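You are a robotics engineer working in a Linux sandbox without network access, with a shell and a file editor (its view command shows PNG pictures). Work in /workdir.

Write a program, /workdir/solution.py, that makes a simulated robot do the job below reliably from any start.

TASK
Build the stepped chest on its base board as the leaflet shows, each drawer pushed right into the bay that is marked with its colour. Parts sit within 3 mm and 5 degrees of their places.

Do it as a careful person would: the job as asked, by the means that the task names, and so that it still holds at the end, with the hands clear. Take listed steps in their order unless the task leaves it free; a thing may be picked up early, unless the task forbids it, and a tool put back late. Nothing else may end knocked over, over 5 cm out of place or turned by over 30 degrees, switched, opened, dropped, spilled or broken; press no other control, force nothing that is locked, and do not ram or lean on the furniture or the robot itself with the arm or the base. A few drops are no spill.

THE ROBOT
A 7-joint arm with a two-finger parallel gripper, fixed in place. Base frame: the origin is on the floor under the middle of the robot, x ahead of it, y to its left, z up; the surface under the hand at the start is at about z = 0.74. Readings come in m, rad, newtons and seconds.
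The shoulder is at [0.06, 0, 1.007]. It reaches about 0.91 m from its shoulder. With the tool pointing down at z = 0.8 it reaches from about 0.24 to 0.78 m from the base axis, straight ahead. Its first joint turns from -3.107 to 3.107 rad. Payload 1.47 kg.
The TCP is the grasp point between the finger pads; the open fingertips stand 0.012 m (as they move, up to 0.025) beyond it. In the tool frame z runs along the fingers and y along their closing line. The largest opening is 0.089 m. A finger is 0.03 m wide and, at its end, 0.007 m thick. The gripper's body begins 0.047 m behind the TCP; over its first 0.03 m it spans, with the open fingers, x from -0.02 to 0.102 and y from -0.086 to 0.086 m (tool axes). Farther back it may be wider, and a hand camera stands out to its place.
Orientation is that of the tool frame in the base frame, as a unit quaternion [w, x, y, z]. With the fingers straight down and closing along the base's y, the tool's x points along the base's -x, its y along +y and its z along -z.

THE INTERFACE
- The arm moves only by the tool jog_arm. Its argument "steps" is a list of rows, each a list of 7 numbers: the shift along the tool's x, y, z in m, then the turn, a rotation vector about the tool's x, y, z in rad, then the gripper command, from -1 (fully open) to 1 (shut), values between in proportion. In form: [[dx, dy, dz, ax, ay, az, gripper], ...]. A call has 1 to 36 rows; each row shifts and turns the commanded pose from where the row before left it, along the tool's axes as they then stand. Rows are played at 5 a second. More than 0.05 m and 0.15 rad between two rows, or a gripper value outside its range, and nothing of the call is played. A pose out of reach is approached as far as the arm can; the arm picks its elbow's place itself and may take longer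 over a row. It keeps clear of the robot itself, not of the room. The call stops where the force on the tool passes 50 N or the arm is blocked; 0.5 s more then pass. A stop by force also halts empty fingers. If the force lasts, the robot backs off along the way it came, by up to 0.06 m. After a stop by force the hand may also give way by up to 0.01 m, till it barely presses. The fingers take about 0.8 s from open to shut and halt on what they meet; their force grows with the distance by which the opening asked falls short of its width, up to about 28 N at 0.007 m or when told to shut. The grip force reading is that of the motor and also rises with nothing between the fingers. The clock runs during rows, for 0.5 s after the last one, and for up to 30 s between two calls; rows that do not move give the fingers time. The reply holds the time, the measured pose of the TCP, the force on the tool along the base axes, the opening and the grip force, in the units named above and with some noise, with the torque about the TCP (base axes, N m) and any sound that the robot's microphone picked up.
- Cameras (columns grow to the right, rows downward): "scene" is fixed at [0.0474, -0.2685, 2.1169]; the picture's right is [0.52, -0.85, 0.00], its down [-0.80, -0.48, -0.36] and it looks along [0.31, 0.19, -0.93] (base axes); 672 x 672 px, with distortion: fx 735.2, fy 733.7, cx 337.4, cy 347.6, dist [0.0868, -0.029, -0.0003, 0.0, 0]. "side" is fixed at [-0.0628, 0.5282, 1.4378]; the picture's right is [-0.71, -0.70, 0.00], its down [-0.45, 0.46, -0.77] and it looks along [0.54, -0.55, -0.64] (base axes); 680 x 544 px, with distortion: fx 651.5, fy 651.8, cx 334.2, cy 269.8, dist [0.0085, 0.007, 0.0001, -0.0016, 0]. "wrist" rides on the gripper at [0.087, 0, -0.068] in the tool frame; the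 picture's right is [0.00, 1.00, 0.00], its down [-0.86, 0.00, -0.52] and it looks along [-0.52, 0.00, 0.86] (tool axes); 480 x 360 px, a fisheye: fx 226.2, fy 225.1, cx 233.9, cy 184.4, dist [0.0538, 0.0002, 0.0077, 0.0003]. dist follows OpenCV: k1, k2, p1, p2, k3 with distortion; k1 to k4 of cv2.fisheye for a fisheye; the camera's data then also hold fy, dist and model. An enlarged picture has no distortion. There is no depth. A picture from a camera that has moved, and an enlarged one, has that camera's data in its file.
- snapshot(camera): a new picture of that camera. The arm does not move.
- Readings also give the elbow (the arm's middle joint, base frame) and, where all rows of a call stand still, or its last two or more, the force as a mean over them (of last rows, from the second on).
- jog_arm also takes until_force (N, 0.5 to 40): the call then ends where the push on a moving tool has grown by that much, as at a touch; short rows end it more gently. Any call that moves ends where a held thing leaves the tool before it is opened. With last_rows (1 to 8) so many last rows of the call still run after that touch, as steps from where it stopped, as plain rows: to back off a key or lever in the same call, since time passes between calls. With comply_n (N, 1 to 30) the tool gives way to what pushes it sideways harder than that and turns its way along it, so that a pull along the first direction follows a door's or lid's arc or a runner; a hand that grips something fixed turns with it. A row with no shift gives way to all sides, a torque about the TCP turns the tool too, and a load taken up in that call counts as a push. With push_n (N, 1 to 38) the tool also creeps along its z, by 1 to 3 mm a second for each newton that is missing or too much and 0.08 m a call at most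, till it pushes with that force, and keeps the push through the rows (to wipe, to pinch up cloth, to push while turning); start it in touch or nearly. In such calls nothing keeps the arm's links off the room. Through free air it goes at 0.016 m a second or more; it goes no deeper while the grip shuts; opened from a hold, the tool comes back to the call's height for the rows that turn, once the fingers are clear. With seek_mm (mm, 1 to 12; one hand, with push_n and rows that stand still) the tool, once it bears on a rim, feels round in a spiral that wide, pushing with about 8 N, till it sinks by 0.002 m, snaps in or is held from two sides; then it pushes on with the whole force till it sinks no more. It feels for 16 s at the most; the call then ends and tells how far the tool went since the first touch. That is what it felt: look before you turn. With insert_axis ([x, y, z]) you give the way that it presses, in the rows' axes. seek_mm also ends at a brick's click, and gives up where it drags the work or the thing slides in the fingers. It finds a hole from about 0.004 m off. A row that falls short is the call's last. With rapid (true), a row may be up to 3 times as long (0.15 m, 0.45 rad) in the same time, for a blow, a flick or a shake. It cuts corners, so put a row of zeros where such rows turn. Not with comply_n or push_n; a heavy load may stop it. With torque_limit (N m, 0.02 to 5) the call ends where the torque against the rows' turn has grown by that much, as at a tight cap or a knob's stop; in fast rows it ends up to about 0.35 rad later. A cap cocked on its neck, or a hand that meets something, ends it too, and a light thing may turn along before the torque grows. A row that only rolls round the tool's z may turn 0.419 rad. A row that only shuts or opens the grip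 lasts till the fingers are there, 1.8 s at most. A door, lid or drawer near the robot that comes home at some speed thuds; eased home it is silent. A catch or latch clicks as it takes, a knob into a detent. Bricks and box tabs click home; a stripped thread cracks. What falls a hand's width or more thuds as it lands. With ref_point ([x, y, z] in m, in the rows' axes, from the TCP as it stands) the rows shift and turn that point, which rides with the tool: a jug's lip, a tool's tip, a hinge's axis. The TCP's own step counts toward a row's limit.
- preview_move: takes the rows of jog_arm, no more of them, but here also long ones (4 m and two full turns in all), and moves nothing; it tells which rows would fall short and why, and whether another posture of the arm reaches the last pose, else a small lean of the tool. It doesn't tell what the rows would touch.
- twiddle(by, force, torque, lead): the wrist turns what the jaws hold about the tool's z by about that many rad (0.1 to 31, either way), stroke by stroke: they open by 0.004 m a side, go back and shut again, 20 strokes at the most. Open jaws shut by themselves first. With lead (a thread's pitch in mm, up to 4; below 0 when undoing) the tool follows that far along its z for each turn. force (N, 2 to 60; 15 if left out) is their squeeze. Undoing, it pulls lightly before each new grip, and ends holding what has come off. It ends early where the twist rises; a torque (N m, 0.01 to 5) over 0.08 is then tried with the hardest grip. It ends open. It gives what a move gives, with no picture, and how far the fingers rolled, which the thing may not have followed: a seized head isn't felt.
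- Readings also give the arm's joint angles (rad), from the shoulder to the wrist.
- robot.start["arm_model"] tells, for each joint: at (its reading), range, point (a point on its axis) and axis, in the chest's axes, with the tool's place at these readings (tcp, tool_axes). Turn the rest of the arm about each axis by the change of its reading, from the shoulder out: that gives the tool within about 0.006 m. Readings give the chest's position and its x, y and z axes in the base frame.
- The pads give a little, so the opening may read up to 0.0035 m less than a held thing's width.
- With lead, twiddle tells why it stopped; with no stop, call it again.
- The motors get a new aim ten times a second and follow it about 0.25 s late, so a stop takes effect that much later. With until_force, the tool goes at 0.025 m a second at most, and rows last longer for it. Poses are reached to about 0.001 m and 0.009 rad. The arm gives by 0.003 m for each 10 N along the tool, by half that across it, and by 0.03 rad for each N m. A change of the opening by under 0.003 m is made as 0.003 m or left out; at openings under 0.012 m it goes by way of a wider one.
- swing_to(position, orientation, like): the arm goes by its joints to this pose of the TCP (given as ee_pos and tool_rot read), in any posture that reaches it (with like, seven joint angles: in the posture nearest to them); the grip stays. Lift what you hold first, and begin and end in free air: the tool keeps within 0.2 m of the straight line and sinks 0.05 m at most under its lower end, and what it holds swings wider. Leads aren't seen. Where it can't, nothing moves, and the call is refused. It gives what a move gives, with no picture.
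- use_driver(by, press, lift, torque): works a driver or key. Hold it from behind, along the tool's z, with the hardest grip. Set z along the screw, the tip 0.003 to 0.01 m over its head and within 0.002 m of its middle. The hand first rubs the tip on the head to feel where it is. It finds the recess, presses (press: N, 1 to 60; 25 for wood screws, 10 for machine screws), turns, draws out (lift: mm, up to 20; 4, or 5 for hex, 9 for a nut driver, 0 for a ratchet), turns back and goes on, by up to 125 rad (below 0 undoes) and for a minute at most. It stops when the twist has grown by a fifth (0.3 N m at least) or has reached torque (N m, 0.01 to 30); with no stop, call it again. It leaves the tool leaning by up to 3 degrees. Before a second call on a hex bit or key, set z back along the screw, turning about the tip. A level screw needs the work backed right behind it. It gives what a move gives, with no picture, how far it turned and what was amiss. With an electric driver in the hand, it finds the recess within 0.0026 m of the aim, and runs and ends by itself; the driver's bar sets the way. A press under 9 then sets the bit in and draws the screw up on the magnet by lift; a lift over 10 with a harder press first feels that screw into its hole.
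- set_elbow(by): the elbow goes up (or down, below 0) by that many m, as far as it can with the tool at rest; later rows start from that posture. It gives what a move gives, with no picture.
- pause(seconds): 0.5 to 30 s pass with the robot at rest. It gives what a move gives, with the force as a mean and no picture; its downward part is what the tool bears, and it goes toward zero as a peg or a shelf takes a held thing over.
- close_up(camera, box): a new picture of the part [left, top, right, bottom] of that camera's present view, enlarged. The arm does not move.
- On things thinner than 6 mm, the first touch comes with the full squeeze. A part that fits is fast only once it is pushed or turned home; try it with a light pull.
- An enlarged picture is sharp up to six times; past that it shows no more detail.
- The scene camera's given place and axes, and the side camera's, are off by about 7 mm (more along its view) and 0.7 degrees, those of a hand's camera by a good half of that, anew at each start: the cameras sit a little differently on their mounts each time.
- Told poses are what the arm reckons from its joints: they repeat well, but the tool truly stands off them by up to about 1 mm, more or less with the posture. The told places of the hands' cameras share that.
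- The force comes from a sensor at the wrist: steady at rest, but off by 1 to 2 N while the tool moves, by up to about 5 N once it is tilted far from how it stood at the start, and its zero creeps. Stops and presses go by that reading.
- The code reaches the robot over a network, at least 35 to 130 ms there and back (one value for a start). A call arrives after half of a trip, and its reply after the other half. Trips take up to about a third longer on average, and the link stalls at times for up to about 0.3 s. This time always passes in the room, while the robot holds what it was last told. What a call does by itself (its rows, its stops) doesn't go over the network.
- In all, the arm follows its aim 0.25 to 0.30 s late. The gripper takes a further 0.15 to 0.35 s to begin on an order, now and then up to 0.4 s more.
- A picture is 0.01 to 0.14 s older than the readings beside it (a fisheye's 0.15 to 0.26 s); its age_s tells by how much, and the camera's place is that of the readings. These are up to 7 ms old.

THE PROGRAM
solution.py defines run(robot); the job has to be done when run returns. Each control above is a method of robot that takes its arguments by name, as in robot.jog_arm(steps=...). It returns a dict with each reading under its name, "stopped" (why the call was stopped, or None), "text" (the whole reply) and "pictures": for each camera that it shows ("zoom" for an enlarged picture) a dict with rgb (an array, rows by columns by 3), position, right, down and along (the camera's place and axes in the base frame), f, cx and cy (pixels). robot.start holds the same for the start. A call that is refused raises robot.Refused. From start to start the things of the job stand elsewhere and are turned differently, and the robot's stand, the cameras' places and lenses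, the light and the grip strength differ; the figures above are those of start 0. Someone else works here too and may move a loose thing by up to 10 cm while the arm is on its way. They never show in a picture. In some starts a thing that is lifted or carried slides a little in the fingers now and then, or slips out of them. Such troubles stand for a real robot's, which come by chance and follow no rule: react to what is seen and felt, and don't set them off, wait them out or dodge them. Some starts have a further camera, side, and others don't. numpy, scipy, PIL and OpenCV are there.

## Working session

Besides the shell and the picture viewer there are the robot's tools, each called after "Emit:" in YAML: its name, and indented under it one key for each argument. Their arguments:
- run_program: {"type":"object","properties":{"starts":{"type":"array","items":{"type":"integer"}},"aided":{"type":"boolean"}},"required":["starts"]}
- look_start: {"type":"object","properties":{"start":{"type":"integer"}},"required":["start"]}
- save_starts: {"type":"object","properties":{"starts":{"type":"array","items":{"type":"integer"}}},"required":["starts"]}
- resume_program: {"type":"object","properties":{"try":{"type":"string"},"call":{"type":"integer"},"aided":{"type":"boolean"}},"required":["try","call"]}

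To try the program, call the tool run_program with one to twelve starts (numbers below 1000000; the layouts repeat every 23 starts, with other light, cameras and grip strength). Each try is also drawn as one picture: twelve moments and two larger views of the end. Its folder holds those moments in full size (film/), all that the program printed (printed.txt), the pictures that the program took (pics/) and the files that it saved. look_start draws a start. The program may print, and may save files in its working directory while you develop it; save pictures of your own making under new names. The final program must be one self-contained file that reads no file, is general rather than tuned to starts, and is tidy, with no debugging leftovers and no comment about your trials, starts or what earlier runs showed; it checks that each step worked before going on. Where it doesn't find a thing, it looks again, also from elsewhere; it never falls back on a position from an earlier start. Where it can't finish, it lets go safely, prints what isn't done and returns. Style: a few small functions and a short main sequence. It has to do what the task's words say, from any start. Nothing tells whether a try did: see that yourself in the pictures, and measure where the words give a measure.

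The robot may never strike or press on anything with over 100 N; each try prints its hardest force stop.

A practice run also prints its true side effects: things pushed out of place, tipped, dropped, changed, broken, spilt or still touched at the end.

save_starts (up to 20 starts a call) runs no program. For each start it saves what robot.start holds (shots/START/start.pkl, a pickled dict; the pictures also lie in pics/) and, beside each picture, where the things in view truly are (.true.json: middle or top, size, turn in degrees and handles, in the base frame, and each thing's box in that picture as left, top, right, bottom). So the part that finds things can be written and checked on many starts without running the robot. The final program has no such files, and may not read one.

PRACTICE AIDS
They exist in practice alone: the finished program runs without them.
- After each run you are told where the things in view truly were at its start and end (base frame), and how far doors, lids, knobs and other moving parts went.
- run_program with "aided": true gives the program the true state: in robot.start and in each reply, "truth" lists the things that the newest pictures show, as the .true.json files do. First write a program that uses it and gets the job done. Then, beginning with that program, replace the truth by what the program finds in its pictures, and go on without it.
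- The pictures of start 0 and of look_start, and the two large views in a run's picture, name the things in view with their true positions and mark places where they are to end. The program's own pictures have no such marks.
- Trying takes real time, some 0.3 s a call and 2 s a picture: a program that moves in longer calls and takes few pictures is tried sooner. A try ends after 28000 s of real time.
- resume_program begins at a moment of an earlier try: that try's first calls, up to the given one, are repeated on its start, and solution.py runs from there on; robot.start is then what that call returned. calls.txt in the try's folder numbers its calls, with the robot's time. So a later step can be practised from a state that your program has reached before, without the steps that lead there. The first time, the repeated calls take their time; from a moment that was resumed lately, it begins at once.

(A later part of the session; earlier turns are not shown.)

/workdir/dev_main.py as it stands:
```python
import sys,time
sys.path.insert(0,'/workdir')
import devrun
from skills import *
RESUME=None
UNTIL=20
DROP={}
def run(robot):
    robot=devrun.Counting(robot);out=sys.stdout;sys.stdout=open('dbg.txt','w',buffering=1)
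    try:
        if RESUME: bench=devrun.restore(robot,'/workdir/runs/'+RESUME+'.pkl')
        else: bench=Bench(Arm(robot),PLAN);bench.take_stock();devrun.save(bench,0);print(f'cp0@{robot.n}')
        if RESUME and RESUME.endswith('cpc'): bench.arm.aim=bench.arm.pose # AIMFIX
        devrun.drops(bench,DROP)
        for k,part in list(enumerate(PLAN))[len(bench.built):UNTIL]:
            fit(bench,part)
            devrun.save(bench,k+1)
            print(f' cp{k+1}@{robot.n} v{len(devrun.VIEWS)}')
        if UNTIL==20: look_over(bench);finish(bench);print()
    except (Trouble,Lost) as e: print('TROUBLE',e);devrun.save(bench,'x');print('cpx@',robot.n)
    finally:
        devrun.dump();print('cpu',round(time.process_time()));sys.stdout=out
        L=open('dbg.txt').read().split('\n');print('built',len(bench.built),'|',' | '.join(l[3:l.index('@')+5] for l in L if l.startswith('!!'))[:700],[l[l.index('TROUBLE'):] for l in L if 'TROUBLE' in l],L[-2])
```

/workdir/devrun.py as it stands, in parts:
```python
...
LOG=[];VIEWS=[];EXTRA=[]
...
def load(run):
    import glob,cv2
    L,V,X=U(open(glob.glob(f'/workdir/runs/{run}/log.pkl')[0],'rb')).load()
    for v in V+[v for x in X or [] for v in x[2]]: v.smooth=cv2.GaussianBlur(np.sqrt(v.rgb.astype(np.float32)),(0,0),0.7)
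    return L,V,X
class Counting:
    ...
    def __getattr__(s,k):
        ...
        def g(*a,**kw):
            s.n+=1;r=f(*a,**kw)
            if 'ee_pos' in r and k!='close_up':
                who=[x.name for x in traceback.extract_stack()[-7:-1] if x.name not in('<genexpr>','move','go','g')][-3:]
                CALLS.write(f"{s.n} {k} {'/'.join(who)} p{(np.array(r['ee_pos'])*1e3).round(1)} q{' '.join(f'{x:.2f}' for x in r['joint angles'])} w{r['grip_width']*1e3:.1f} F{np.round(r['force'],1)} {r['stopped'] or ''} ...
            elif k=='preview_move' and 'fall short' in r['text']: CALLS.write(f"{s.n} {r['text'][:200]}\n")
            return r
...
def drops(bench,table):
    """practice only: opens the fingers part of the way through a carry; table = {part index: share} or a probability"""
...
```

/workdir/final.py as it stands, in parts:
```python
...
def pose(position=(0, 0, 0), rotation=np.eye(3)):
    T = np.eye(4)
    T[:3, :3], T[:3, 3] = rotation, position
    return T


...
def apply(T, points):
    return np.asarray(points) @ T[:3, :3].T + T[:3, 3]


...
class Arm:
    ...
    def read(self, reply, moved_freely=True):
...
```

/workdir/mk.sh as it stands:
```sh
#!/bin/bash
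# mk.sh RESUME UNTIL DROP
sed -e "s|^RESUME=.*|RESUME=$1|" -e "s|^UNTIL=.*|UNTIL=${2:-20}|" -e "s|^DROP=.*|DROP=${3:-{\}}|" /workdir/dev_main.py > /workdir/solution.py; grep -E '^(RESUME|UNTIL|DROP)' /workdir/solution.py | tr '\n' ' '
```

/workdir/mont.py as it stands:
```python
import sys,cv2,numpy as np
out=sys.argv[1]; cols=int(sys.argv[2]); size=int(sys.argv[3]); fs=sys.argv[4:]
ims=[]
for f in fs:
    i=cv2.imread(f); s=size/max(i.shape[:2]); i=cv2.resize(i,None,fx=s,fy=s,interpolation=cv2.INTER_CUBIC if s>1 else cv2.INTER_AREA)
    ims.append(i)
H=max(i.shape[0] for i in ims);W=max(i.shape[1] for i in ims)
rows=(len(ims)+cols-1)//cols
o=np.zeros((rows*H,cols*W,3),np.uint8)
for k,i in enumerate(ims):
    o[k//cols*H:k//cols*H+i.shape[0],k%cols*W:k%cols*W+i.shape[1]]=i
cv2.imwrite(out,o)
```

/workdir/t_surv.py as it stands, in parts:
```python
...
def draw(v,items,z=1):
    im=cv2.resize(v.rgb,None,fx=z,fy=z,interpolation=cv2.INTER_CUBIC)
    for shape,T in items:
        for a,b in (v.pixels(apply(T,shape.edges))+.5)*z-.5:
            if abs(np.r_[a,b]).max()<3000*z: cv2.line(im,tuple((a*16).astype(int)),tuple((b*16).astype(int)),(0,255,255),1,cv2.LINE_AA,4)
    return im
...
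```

View /tmp/m.png

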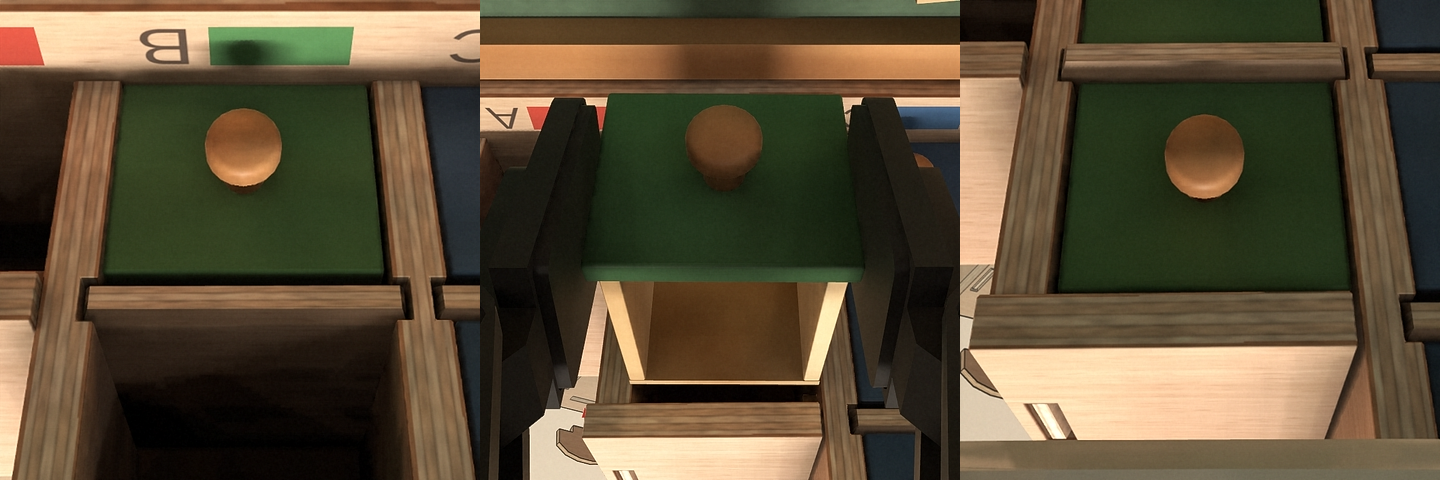

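```bash
cd /workdir; P=runs/047_start39/pics; python3 mont.py /tmp/m.png 4 360 $P/326_zoom.png $P/344_zoom.png $P/345_zoom.png $P/348_zoom.png $P/388_zoom.png $P/471_zoom.png $P/529_zoom.png $P/694_zoom.png $P/711_zoom.png $P/725_zoom.png $(ls $P/*zoom.png | sed 's/.*\///;s/_zoom.png//' | sort -n | awk '$1>725 && $1<745' | head -2| sed "s|^|$P/|;s|$|_zoom.png|"); ./mk.sh None 7
```

```text
RESUME=None UNTIL=7 DROP={} 
```

View /tmp/m.png

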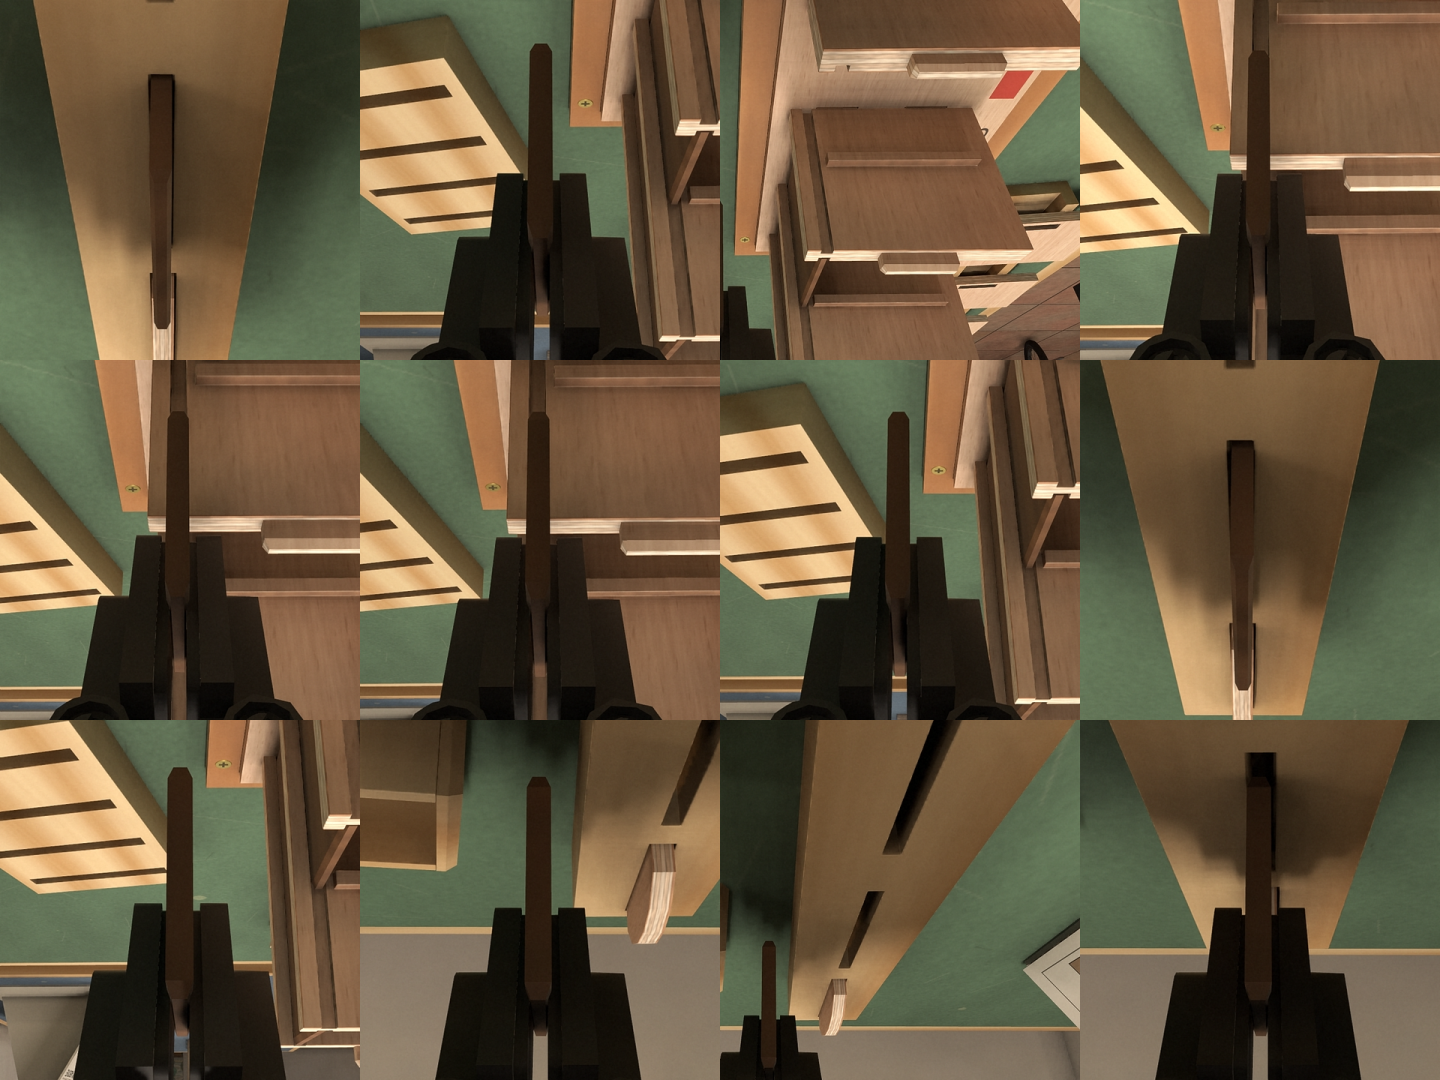

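```bash
cd /workdir; python3 - <<'E'
s=open('devrun.py').read()
if 'TRUTH' not in s:
    s=s.replace("            s.n+=1;r=f(*a,**kw)\n","            s.n+=1;r=f(*a,**kw)\n            if r.get('truth'): TRUTH[:]=r['truth']\n")
    s=s.replace("LOG=[];","TRUTH=[];LOG=[];")
    s+='''
def spy():
    """aided practice: prints the in-hand estimate against the truth"""
    import handling
    mh=handling.measure_held
    def m(bench,trust):
        h=mh(bench,trust);name,shape,_=bench.load
        T=bench.arm.pose@h;c=core.apply(T,shape.middle)
        ts=[t for t in TRUTH if np.linalg.norm(np.array(t['centre'])-c)<.02]
        if ts:
            t=min(ts,key=lambda t:np.linalg.norm(np.array(t['centre'])-c))
            print('<',((np.array(t['centre'])-c)@bench.chest[:3,:3]*1e3).round(1),'tilt',t.get('tilt'),round(np.degrees(np.arccos(abs(T[2,2]))),1),'>',end=' ')
        return h
    handling.measure_held=m
'''
    open('devrun.py','w').write(s)
    s=open('dev_main.py').read().replace("        devrun.drops(","        devrun.spy();devrun.drops(");open('dev_main.py','w').write(s)
E
./mk.sh None 7
```

```text
RESUME=None UNTIL=7 DROP={} 
```

Emit:
run_program:
  starts: [39,22]
  aided: true

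```text
start 39: the program ran to its end; ended at 1703 s after 1103 calls; force stops 0; side effects: none; picture: runs/048_start39/film.png
truly, at the start (base frame, m): tall end upright middle [0.716, 0.047, 0.819], turned -77.0 degrees; tall inner upright middle [0.739, -0.052, 0.819], turned -77.0 degrees; medium upright middle [0.704, 0.094, 0.797], turned -77.0 degrees; short upright middle [0.727, -0.001, 0.775], turned -77.0 degrees; tall back panel middle [0.666, -0.437, 0.807], turned -88.0 degrees; medium back panel middle [0.664, -0.367, 0.787], turned -88.0 degrees; short back panel middle [0.668, -0.507, 0.775], turned -88.0 degrees; wide top board middle [0.408, 0.15, 0.764], turned -83.0 degrees; narrow top board middle [0.42, 0.047, 0.764], turned -83.0 degrees; narrow top board middle [0.431, -0.045, 0.764], turned -83.0 degrees; crest strip middle [0.669, -0.577, 0.77], turned -88.0 degrees; blue chest drawer middle [0.556, -0.42, 0.758], turned -98.0 degrees; shelf board middle [0.529, 0.272, 0.763], turned -91.0 degrees; blue chest drawer middle [0.422, -0.32, 0.758], turned -169.0 degrees; shelf board middle [0.527, 0.187, 0.763], turned -91.0 degrees; blue chest drawer middle [0.434, -0.545, 0.758], turned -84.0 degrees
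truly, at the end (base frame, m): tall end upright middle [0.565, -0.044, 0.819], turned -90.0 degrees; tall inner upright middle [0.565, -0.103, 0.819], turned -90.0 degrees; medium upright middle [0.565, -0.16, 0.797], turned -90.0 degrees; short upright middle [0.565, -0.215, 0.775], turned -90.0 degrees; tall back panel middle [0.602, -0.073, 0.821], turned 90.0 degrees; medium back panel middle [0.602, -0.129, 0.799], turned -89.0 degrees; short back panel middle [0.603, -0.186, 0.777], turned -90.0 degrees; wide top board middle [0.408, 0.15, 0.764], turned -83.0 degrees; narrow top board middle [0.42, 0.047, 0.764], turned -83.0 degrees; narrow top board middle [0.431, -0.045, 0.764], turned -83.0 degrees; crest strip middle [0.672, -0.577, 0.77], turned -88.0 degrees; blue chest drawer middle [0.556, -0.42, 0.758], turned -98.0 degrees; shelf board middle [0.529, 0.272, 0.763], turned -91.0 degrees; blue chest drawer middle [0.422, -0.32, 0.758], turned -169.0 degrees; shelf board middle [0.527, 0.187, 0.763], turned -91.0 degrees; blue chest drawer middle [0.434, -0.545, 0.758], turned -84.0 degrees
/workdir/devrun.py:91: RuntimeWarning: invalid value encountered in arccos
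  print('<',((np.array(t['centre'])-c)@bench.chest[:3,:3]*1e3).round(1),'tilt',t.get('tilt'),round(np.degrees(np.arccos(abs(T[2,2]))),1),'>',end=' ')
built 7 | medium upright: it slipped out of the fingers @103  | medium upright: it slipped out of the fingers @226  | short back panel: it slipped out of the fingers @468  | short back panel: it slipped out of the fingers @691  | short back panel: it slipped out of the fingers @736  | short back panel: it did not go in @1049 [] cpu 209

start 22: the program ran to its end; ended at 1336 s after 894 calls; force stops 0; side effects: none; picture: runs/048_start22/film.png
truly, at the start (base frame, m): tall end upright middle [0.725, 0.121, 0.819], turned -61.0 degrees; tall inner upright middle [0.774, 0.032, 0.819], turned -61.0 degrees; medium upright middle [0.702, 0.163, 0.797], turned -61.0 degrees; short upright middle [0.749, 0.077, 0.775], turned -61.0 degrees; tall back panel middle [0.657, -0.42, 0.807], turned -96.0 degrees; medium back panel middle [0.664, -0.35, 0.787], turned -96.0 degrees; short back panel middle [0.65, -0.489, 0.775], turned -96.0 degrees; wide top board middle [0.392, 0.29, 0.764], turned -88.0 degrees; narrow top board middle [0.395, 0.186, 0.764], turned -88.0 degrees; narrow top board middle [0.398, 0.093, 0.764], turned -88.0 degrees; crest strip middle [0.643, -0.559, 0.77], turned -96.0 degrees; blue chest drawer middle [0.548, -0.436, 0.758], turned 98.0 degrees; shelf board middle [0.504, 0.28, 0.763], turned -90.0 degrees; blue chest drawer middle [0.437, -0.307, 0.758], turned -109.0 degrees; shelf board middle [0.504, 0.195, 0.763], turned -90.0 degrees; blue chest drawer middle [0.393, -0.498, 0.758], turned -86.0 degrees
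truly, at the end (base frame, m): tall end upright middle [0.565, -0.044, 0.819], turned -90.0 degrees; tall inner upright middle [0.566, -0.103, 0.819], turned -90.0 degrees; medium upright middle [0.565, -0.16, 0.797], turned -90.0 degrees; short upright middle [0.566, -0.215, 0.775], turned -90.0 degrees; tall back panel middle [0.602, -0.072, 0.821], turned 91.0 degrees; medium back panel middle [0.602, -0.129, 0.799], turned -90.0 degrees; short back panel middle [0.602, -0.186, 0.777], turned -89.0 degrees; wide top board middle [0.392, 0.29, 0.764], turned -88.0 degrees; narrow top board middle [0.395, 0.186, 0.764], turned -88.0 degrees; narrow top board middle [0.398, 0.093, 0.764], turned -88.0 degrees; crest strip middle [0.645, -0.559, 0.77], turned -96.0 degrees; blue chest drawer middle [0.548, -0.436, 0.758], turned 98.0 degrees; shelf board middle [0.504, 0.28, 0.763], turned -90.0 degrees; blue chest drawer middle [0.437, -0.307, 0.758], turned -109.0 degrees; shelf board middle [0.504, 0.195, 0.763], turned -90.0 degrees; blue chest drawer middle [0.393, -0.498, 0.758], turned -86.0 degrees
/workdir/devrun.py:91: RuntimeWarning: invalid value encountered in arccos
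  print('<',((np.array(t['centre'])-c)@bench.chest[:3,:3]*1e3).round(1),'tilt',t.get('tilt'),round(np.degrees(np.arccos(abs(T[2,2]))),1),'>',end=' ')
built 7 | short back panel: it lies wrongly in the hand @260  | short back panel: it lies wrongly in the hand @288  | short back panel: it lies wrongly in the hand @438  | short back panel: it lies wrongly in the hand @722  [] cpu 163
```

```bash
cd /workdir; grep -A30 cp6 runs/048_start22/dbg.txt | cut -c1-1500; echo ======; sed -n '/cp4@/,$p' runs/048_start39/dbg.txt | cut -c1-1500
```

```text
medium ba 0.96 c20h0 held 0.89 < [-1.  -0.1  0.1] tilt 0 nan > held 0.94 < [-0.5  0.2 -0.2] tilt 0 nan > ok 0.91 0.8  cp6@201 v42
short bac 0.66 carry high held 0.87 < [ 0.1  0.1 -0.2] tilt 0 nan > held 0.81 SLID 0.96 [  4.6   0.2  -1.7   5.3 -84.7  -1.2] < [-3.7 -0.4  1.8] tilt 1 4.5 > again held 0.84 SLID 0.90 [  4.7   0.2  -0.6   4.5 -48.8  -0.4] < [-3.9 -0.5  0.6] tilt 0 2.0 > held 0.80 SLID 0.96 [ 0.5 -0.1  1.4 -4.9 41.3 -2.5] < [-5.4 -0.1 -0.7] tilt 3 1.0 > again held 0.89 SLID 0.94 [   0.     0.1   -4.6   -2.5 -162.8  -10.8] < [-1.5 -0.3  5.5] tilt 2 9.3 > left 70.5 [ 0. -0. -0.] held 0.81 SLID 0.90 [ -4.2  -0.1  -2.   -1.6 -16.9  -1.1] < [ 3.8 -0.5  7.7] tilt 16 nan > room -4.2 
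!! short back panel: it lies wrongly in the hand @260 w4.1 [ 70.  81. 142.] carry high held 0.90 < [-4.3  1.1  7.8] tilt 17 nan > room -1.3 held 0.79 SLID 0.87 [-0.2 -0.1 -0.  -8.4  1.8 -2.2] < [-3.7  0.4  8.2] tilt 17 nan > left 9.7 [-0.  0. -0.] held 0.72 SLID 0.91 [   6.8    0.    -0.8   -1.8 -156.     0.7] < [-0.7  1.  10. ] tilt 14 8.2 > room -19.0 
!! short back panel: it lies wrongly in the hand @288 w4.1 [340.  57.  71.] c19h20 held 0.80 SLID 0.89 [-10.6  -0.1   2.2  -4.8 152.3  -2.5] < [-8.5  1.2  9. ] tilt 14 nan > held 0.82 SLID 0.89 [ 8.1  0.1  3.5  2.9 29.6  2.1] < [0.3 0.1 6.2] tilt 5 6.2 > again held 0.86 SLID 0.94 [ 8.   0.2  3.5  3.2 29.8  2.2] < [0.6 0.4 6. ] tilt 5 6.2 > held 0.90 < [ 0.7 -0.   5.4] tilt 4 8.1 > exam 0.22 0.26 0.26 0.23 0.24 0.22 [ 100. -170.    5.] [0.05, -0.02, -1.0] hunt1 0.93 exam 0.86 0.83 0.88 0.83 0.86 0.86 [ 105. -189.  -16.] [-0.01, -1.0, 0.01] flat 0.85 
  restage w52 lean 1.00 0.57 to [360.  85.  17.] [-0. -0. -1.] @358 short bac 0.84 carry high held 0.82 SLID 0.93 [ -0.1  -1.9  -1.1 -28.    7.    2.1] < [-0.1  1.3 -1. ] tilt 0 1.2 > room -1.4 held 0.88 SLID 1.00 [-0.   0.7  0.3 31.2  1.6 -0.1] < [-0.4  1.8 -0.7] tilt 2 1.1 > left 14.6 [-0.  0.  0.] held 1.00 < [-0.1  1.8 -0.7] tilt 2 nan > held 0.96 < [-0.2  1.5 -0.6] tilt 2 nan > left 13.6 [0. 0. 0.] held 1.00 < [-0.1  2.  -1.3] tilt 2 nan > held 1.00 < [ 0.2  1.6 -0.4] tilt 2 nan > left 12.8 [-0.  0.  0.] held 0.63 SLID 0.81 [ -0.1  -6.9  -0.9 -73.4   6.5   0.8] < [ 1.   5.1 -1.1] tilt 11 3.6 > held 0.75 SLID 0.88 [-0.   4.3  0.8 90.2  0.2  0.9] < [ 0.   3.1 -0.3] tilt 15 4.8 > again held 0.76 SLID 0.90 [-0.   4.4  0.8 94.2  1.  -0.5] < [ 0.2  2.3 -0.4] tilt 15 5.0 > held 0.88 < [ 0.3  2.3 -0.3] tilt 10 nan > left 13.5 [-0.  0.  0.] held 0.85 SLID 0.99 [ -0.1   4.1   0.1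 163.5   2.2   2.5] < [ 0.1  1.2 -1. ] tilt 10 9.1 > room -15.0 
!! short back panel: it lies wrongly in the hand @438 w52.7 [354.  37.  62.] c20h20 held 0.88 < [ 0.1  1.9 -0.2] tilt 10 9.0 > held 0.90 < [ 0.5  1.3 -0.3] tilt 10 8.9 > left 1.3 [-0.  0.  0.] exam 0.12 0.16 0.16 0.12 0.27 0.22 [  99. -167.    1.] [-0.01, -0.16, -0.99] hunt2 0.86 exam 0.74 0.83 0.75 0.81 0.74 0.75 [ 101. -152.  -16.] [0.0, -1.0, 0.06] flat 0.83 
  restage w52 lean 1.00 0.57 to [360.  85.  17.] [-0. -0. -1.] @498 short bac 0.82 c23h40 held 0.87 < [ 0.3  0.4 -0.5] tilt 180 nan > held 0.87 < [-0.1  0.9 -1. ] tilt 180 nan > left 14.5 [0. 1. 0.] held 0.81 SLID 0.92 [  0.1  -2.2  -0.4 -36.4   4.1  -3.6] < [ 0.3  1.8 -1.1] tilt 180 1.1 > held 0.95 < [ 0.7  1.7 -0.9] tilt 178 nan > left 14.1 [-0.  1. -0.] held 0.94 < [ 0.5  1.6 -1. ] tilt 178 nan > held 1.00 < [ 0.4  1.8 -0.3] tilt 178 nan > left 13.8 [-0.  0. -0.] held 1.00 < [ 0.3  1.8 -0.9] tilt 177 nan > room -1.0 held 0.99 < [ 0.1  2.  -0.5] tilt 177 nan > left 14.0 [0. 1. 0.] held 0.92 < [-0.5  2.3 -0.8] tilt 178 nan > held 1.00 < [ 0.1  2.  -0.2] tilt 178 nan > exam 0.74 0.76 0.75 0.78 0.66 0.60 [360.  86.  17.] [0.01, 0.01, -1.0] short bac 0.72 carry high held 0.76 SLID 0.91 [ 4.3  0.4  1.9  4.6  2.2 -5.6] < [-5.8 -0.5 -1.8] tilt 179 nan > held 0.88 SLID 0.96 [  0.6   0.2  -0.3   2.6 -20.1  -0.8] < [-5.4 -0.1 -1.6] tilt 180 nan > left 84.9 [-0.  1.  0.] held 0.89 SLID 0.95 [-4.8 -0.  -1.4 -0.7 64.8 -1.9] < [-2.2 -0.8 -0.6] tilt 179 3.2 > held 0.89 SLID 0.98 [   4.1    0.    -1.4    6.4 -152.7    5.4] < [-3.7  0.4  1.5] tilt 176 8.7 > again held 0.87 SLID 0.92 [   4.3   -0.    -0.     3.9 -112.5    6.1] < [-4.2 -0.1 -0.2] tilt 175 6.6 > held 0.89 < [-3.8  0.   0.2] tilt 178 nan > left 81.8 [-0.  0.  0.] held 0.90 < [-4.4 -0.5  0.8] tilt 178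 nan > held 0.88 SLID 0.95 [ 0.3  0.2  1.2  0.9 36.  -4. ] < [-5.6 -0.7 -0.5] tilt 178 nan > again held 0.93 < [-4.4 -0.1 -0. ] ti
!! short back panel: it lies wrongly in the hand @722 w4.1 [ 71.  81. 143.] c15h40 held 0.91 < [ 0.  -3.3 12.6] tilt 148 7.7 > held 0.90 < [ 0.4 -3.3 12. ] tilt 148 7.6 > exam 0.32 0.26 0.27 0.29 0.30 0.26 [-181.   70.    3.] [0.13, -0.0, 0.99] hunt3 0.96 exam 0.88 0.81 0.88 0.82 0.88 0.87 [-203.   80.  -16.] [0.02, -1.0, -0.0] flat 0.87 
  restage w38 lean 0.00 0.00 to [-380.   70.  -16.] [ 0. -1.  0.] @782 short bac 0.77 c21h20 held 0.74 SLID 0.88 [-1.3 -0.7 -0.4  0.5 -8.5 -6. ] < [-0.5  0.5 -0.9] tilt 90 89.8 > room -2.4 held 0.86 SLID 0.93 [ 0.1  0.4  0.   2.9  3.5 -6.6] < [-0.3  0.1 -0.6] tilt 90 89.9 > left 2.3 exam 0.91 0.78 0.89 0.80 0.89 0.91 [-381.   71.  -16.] [-0.0, -1.0, 0.01] flat 0.89 
  restage w52 lean 1.00 0.57 to [360.  85.  17.] [ 0. -0.  1.] @820 short bac 0.77 c41h20 held 0.87 < [ 0.1  0.6 -0. ] tilt 0 nan > room -1.0 held 0.82 SLID 0.94 [ 0.3 -1.   0.4 42.5 -1.3 -0.3] < [ 0.1  2.2 -1.4] tilt 0 2.1 > again held 0.89 SLID 0.93 [ 0.5  0.2 -2.2 80.5 -5.9 -3.6] < [0.4 2.1 1.9] tilt 0 4.3 > held 0.88 < [0.5 2.2 2. ] tilt 5 nan > exam 0.67 0.61 0.61 0.67 0.88 0.50 [359.  87.  17.] [0.02, -0.05, 1.0] short bac 0.77 carry high held 0.69 SLID 0.85 [ -1.9   0.4  -0.8   2.5  75.6 -10.4] < [-2.5 -0.2 -0.2] tilt 0 4.5 > held 0.86 < [-2.  -0.1 -0.3] tilt 5 nan > left 3.5 ok 0.73 0.2  cp7@894 v182
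cpu 163
======
short upr 0.91 c18h20 held 0.94 < [-1.6  0.8  0.3] tilt 0 0.6 > held 0.92 < [-1.3  0.2  0.2] tilt 0 1.1 > ok 0.89 0.9  cp4@395 v78
tall back 0.85 carry high held 0.93 < [-1.7  0.9 -0.6] tilt 0 0.7 > held 0.88 SLID 0.95 [  2.2  -0.2  -6.   -1.2 -77.3   6.5] < [1.3 0.3 6. ] tilt 0 4.6 > again held 0.90 SLID 0.96 [ 0.5 -0.2  1.4 -0.4 10.7  4.6] < [-2.3  0.3 -2. ] tilt 0 1.0 > held 0.84 SLID 0.94 [  7.7  -0.1   1.2  -0.8 -34.9  -4.3] < [-7.8  0.2 -3.2] tilt 1 2.3 > again held 0.89 SLID 0.94 [ -0.5  -0.   -1.5  -0.3 -11.3   0.2] < [-1.9  0.3  0.1] tilt 1 1.5 > ok 0.85 1.7  cp5@437 v86
medium ba 0.85 c21h0 held 0.96 < [-1.8  0.4  0. ] tilt 0 nan > held 0.97 < [-1.5  0.6  0.3] tilt 0 0.6 > ok 0.93 0.7  cp6@459 v91
short bac 0.85 
!! short back panel: it slipped out of the fingers @468 w0.0 [368. 102.  76.] hunt3 0.85 exam 0.69 0.71 0.71 0.69 0.38 0.86 [377. 102.  18.] [0.02, 0.01, 1.0] short bac 0.85 carry high held 0.86 SLID 0.96 [  3.1  -0.1   0.7   3.4 -10.7   1.7] < [-6.1  0.9 -2.3] tilt 1 0.5 > held 0.91 < [-6.3  0.9 -1.5] tilt 0 1.0 > left 85.4 [0. 0. 1.] held 0.83 SLID 0.92 [ 0.4 -0.1  0.5 -1.7  7.5  3.6] < [-6.6  0.2 -2.9] tilt 0 0.6 > room -1.5 held 0.83 SLID 0.91 [ -1.7   0.1  -3.6  -5.5 -80.   -7.4] < [-3.1  0.2  1.2] tilt 1 4.4 > again held 0.83 SLID 0.98 [ -0.5   0.1  -0.8   0.3 -13.7  -0.7] < [-6.5  0.8 -2.1] tilt 1 0.8 > held 0.85 SLID 0.92 [ -1.4  -0.1  -2.9  -9.6 -63.7  -4.5] < [-3.1  0.7  1.1] tilt 0 3.6 > again held 0.93 < [-6.1  0.9 -2.1] tilt 0 0.5 > left 85.0 [ 1. -0.  1.] held 0.96 < [-6.2  0.2 -1.7] tilt 0 0.5 > room -1.0 held 0.90 < [-5.6  0.6 -1.6] tilt 0 0.5 > left 84.9 [ 1. -0.  1.] held 0.90 < [-6.   0.2 -1.8] tilt 0 0.6 > held 0.88 SLID 0.95 [-5.7  0.1 -2.7 -1.9 56.1 -6.4] < [-1.4  0.8  1.1] tilt 0 3.5 > again held 0.85 SLID 0.98 [ 0.4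 -0.   0.7  1.3 15.8  0.3] < [-6.7  1.2 -2.9] tilt 0 0.9 > held 0.87 < [-6.8  0.9 -3.1] tilt 1 nan > left 86.5 [0. 0. 1.] held 0.89 < [-7.1  0.1 -3.2] tilt 1 nan > held 0.92 < [-7.   1.2 -3. ] tilt 1 0.9 > left 86.1 [ 0. -0.  1.] held 0.86 SLID 0.95 [-0.3  0.1 -0.4  0.4 -9.4 -1.2] < [-6.4  1.1 -2.2] tilt 1 nan > room -2.0 held 0.81 SLID 0.91 [-5.5 -0.  -2.8 -6.6 49.3 -3.8] < [-2.1  0.8  0.9] tilt 0 3.0 > again held 0.86 SLID 0.94 [ 0.3 -0.1 
!! short back panel: it slipped out of the fingers @691 w0.0 [ 61.  81. 144.] hunt4 0.99 exam 0.91 0.86 0.90 0.87 0.91 0.91 [ 30. 103. -15.] [-0.01, -1.0, 0.01] flat 0.87 
  restage w52 lean 0.00 0.00 to [  20. -130.  -16.] [ 0. -1.  0.] @724 short bac 0.72 c24h40 
!! short back panel: it slipped out of the fingers @736 w44.5 [  17. -125.   73.] hunt5 0.90 exam 0.86 0.89 0.86 0.88 0.86 0.85 [  35. -114.  -15.] [0.03, -1.0, 0.01] flat 0.84 
  restage w52 lean 1.00 0.57 to [377. 103.  17.] [ 0. -0. -1.] @769 short bac 1.00 carry high held 0.87 SLID 0.95 [ -0.1  -1.6  -1.1 -32.4  -1.7   0.6] < [-1.5  1.9 -0.4] tilt 0 2.2 > room -1.8 held 0.95 < [-1.5  2.2 -0.4] tilt 2 0.6 > left 13.9 [ 1. -0.  1.] held 0.95 < [-0.8  2.7 -1.1] tilt 2 nan > room -1.8 held 0.99 < [-1.7  2.2 -0.6] tilt 2 0.3 > exam 0.84 0.80 0.81 0.84 0.63 0.51 [377. 103.  18.] [0.01, -0.0, -1.0] short bac 0.86 carry high held 0.79 SLID 0.92 [   1.7   -0.3   -4.3   -3.1 -136.7    8.5] < [-1.7  0.7  3.6] tilt 1 7.8 > held 0.78 SLID 0.90 [ 0.9  0.2  2.2 -1.7 57.9 -9.8] < [-3.7  0.9  1.7] tilt 7 3.2 > again held 0.88 SLID 0.93 [  3.4   0.2   6.    8.1 148.5  -5.4] < [-8.1  0.4 -2.5] tilt 7 8.4 > held 0.85 SLID 0.94 [ -1.6  -0.   -3.8  -8.6 -85.9  -5.7] < [-3.8  0.9  0.3] tilt 2 5.1 > again held 0.94 < [-7.1  0.4 -3.7] tilt 2 nan > left 87.2 [ 0. -0.  1.] held 0.94 < [-7.3  0.6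 -3.1] tilt 1 0.9 > room -1.2 held 0.88 SLID 0.94 [ -1.3  -0.1  -1.9  -8.7 -30.5  -2.3] < [-5.1  1.1 -1.5] tilt 1 2.0 > again held 0.87 SLID 0.96 [ 0.3  0.1  0.7  2.7 18.9 -3.5] < [-7.7  0.5 -4.1] tilt 2 0.8 > held 0.79 SLID 0.90 [ -1.3  -0.3  -2.6 -14.1 -51.9  -0.5] < [-5.3  0.1 -1.3] tilt 2 2.7 > again held 0.87 SLID 0.95 [ -1.3  -0.   -2.6  -5.1 -52.2   1. ] < [-5.4  0.7 -1.8] tilt 3 3.1 > left 84.5 [ 0. -0.  1.] held 0.84 SLID 0.91 [  -2.1   -0.2   -5.4   -6.3 -130.1    4.8] < [-0.9  0.4  3.8] tilt 1 7.3 > held 0.80 SLID 0.94 [ 1.3  0.1  2.8 -2.1 77.2 -6.7] < [-3.2  0.8  1.2] ti
!! short back panel: it did not go in @1049 w4.0 [ 61.  81. 142.] c14h0 held 0.93 < [-4.5  0.9 -1. ] tilt 1 2.0 > held 0.96 < [-4.7  0.6 -1.6] tilt 1 2.0 > left 3.2 [1. 0. 1.] exam 0.94 0.88 0.89 0.94 0.56 0.55 [  56. -130.    2.] [0.0, -0.0, 1.0] flat 0.92 short bac 0.94 c16h40 held 0.90 SLID 0.98 [ 0.9 -0.   0.8 -0.1 -3.9 -0. ] < [-1.4  0.5 -0.7] tilt 0 0.3 > held 0.90 < [-1.7  0.7 -0.9] tilt 0 0.1 > left 2.1 ok 0.68 0.7  cp7@1103 v233
cpu 209
```

```bash
cd /workdir; sed -n 205,256p vision.py; cat > t55.py <<'E'
import devrun,sys
from t_surv import *
L,V,X=devrun.load(sys.argv[1])
ims=[]
for vid in map(int,sys.argv[2:]):
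    es=[e for e in L if e['ids']==[vid] and e['who']=='fitted']
    v=V[vid]; best=max(es[-4:],key=lambda e:e['sup'])
    for e in (None,es[0],best):
        im=draw(v,[(e['shape'],e['T'])] if e else [],2)
        im=np.clip(255*(im/255.)**.6,0,255).astype(np.uint8)
        w=im.shape[1]; ims.append(np.ascontiguousarray(im[:,w//2-110:w//2+110]))
    print(vid,es[0]['sup'],best['sup'],v.f,v.rgb.shape)
cv2.imwrite('/tmp/m.png',np.hstack(ims)[...,::-1])
E
python3 t55.py 048_start22 43 45
```

```text
    """Which base-frame points lie behind one of the (pose, blocks) as seen from the camera's place."""
    behind = np.zeros(len(points), bool)
    for T, blocks in blockers:
        start = apply(inv(T), points)[:, None]
        ray = apply(inv(T), camera) - start + 1e-9
        low, high = (blocks[..., 0] + 0.45 * MM - start) / ray, (blocks[..., 1] - 0.45 * MM - start) / ray
        enter, leave = np.minimum(low, high).max(-1), np.maximum(low, high).min(-1)
        behind |= ((leave > enter) & (leave > 0) & (enter < 1)).any(1)
    return behind


def edge_points(view, shape, T, blockers):
    """Points along the shape's visible edges, with their pixels, the edges' directions and their edges' point counts."""
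    ends = view.pixels(apply(T, shape.edges))
    lengths = np.linalg.norm(ends[:, 1] - ends[:, 0], axis=1)
    counts = np.clip(lengths // 7 + (lengths > 5), 0, 60).astype(int)
    edge = np.repeat(np.arange(len(counts)), counts)
    share = np.concatenate([(np.arange(n) + 1) / (n + 1) for n in counts])[:, None]
    points = shape.edges[edge, 0] * (1 - share) + shape.edges[edge, 1] * share
    placed = apply(T, points)
    pixels = view.pixels(placed)
    run = view.pixels(placed + (shape.edges[edge, 1] - shape.edges[edge, 0]) @ T[:3, :3].T * 0.01) - pixels
    run /= np.linalg.norm(run, axis=1, keepdims=True) + 1e-9
    keep = view.inside(pixels) & ~hidden(placed, view.camera[:3, 3], [(T, shape.blocks), view.fingers(), *blockers])
    points, pixels, run, edge = points[keep], pixels[keep], run[keep], edge[keep]
    gap = pixels[:, None] - pixels
    across = abs(gap[..., 0] * run[:, 1] - gap[..., 1] * run[:, 0])
    crowded = (across < 3) & ((gap ** 2).sum(-1) < 64) & (abs(run @ run.T) > 0.9) & (edge[:, None] > edge)
    keep = ~crowded.any(1)
    return points[keep], pixels[keep], run[keep], np.bincount(edge[keep], minlength=1)[edge[keep]]


def nearest_edge(view, pixels, run, reach):
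    """Offset (px) to the clearest edge across each pixel, and that edge's strength.
    Blur spreads the light side of an edge over the dark one, which is allowed for."""
    normal = run[:, ::-1] * [-1, 1]
    across = np.arange(-np.ceil(reach.max()) - 1, np.ceil(reach.max()) + 1.1, 0.5)
    spots = (pixels[:, None, None] + normal[:, None, None] * across[:, None, None]
             + run[:, None, None] * np.arange(-3, 4)[:, None])
    profile = sample(view.smooth, spots).mean(2)
    slope = np.linalg.norm(profile[:, 2:] - profile[:, :-2], axis=-1)
    before, here, after, across = slope[:, :-2], slope[:, 1:-1], slope[:, 2:], across[2:-2]
    peaks = here * (here > before) * (here >= after) * (abs(across) <= reach[:, None])
    pick = np.arange(len(pixels)), (peaks * np.exp(-0.5 * (across / reach[:, None]) ** 2)).argmax(1)
    bend = np.minimum(before - 2 * here + after, -1e-6)[pick]
    offset, strength = across[pick[1]] + np.clip(0.25 * (before - after)[pick] / bend, -0.5, 0.5), peaks[pick]
    blur = np.clip(np.median((-0.25 * strength / bend)[strength >= np.median(strength)]) - 0.7, 0, 1.2)
    level = profile.sum(-1) + 1
    rise = ((level[:, 3:-1] - level[:, 1:-3]) / level[:, 2:-2])[pick]
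    return offset + np.clip(2.5 * blur * rise, -0.8, 0.8), strength, normal


43 0.8684845242041002 0.8909201826399921 806.5 (480, 480, 3)
45 0.808804823025721 0.9595197203852928 805.8 (480, 480, 3)
```

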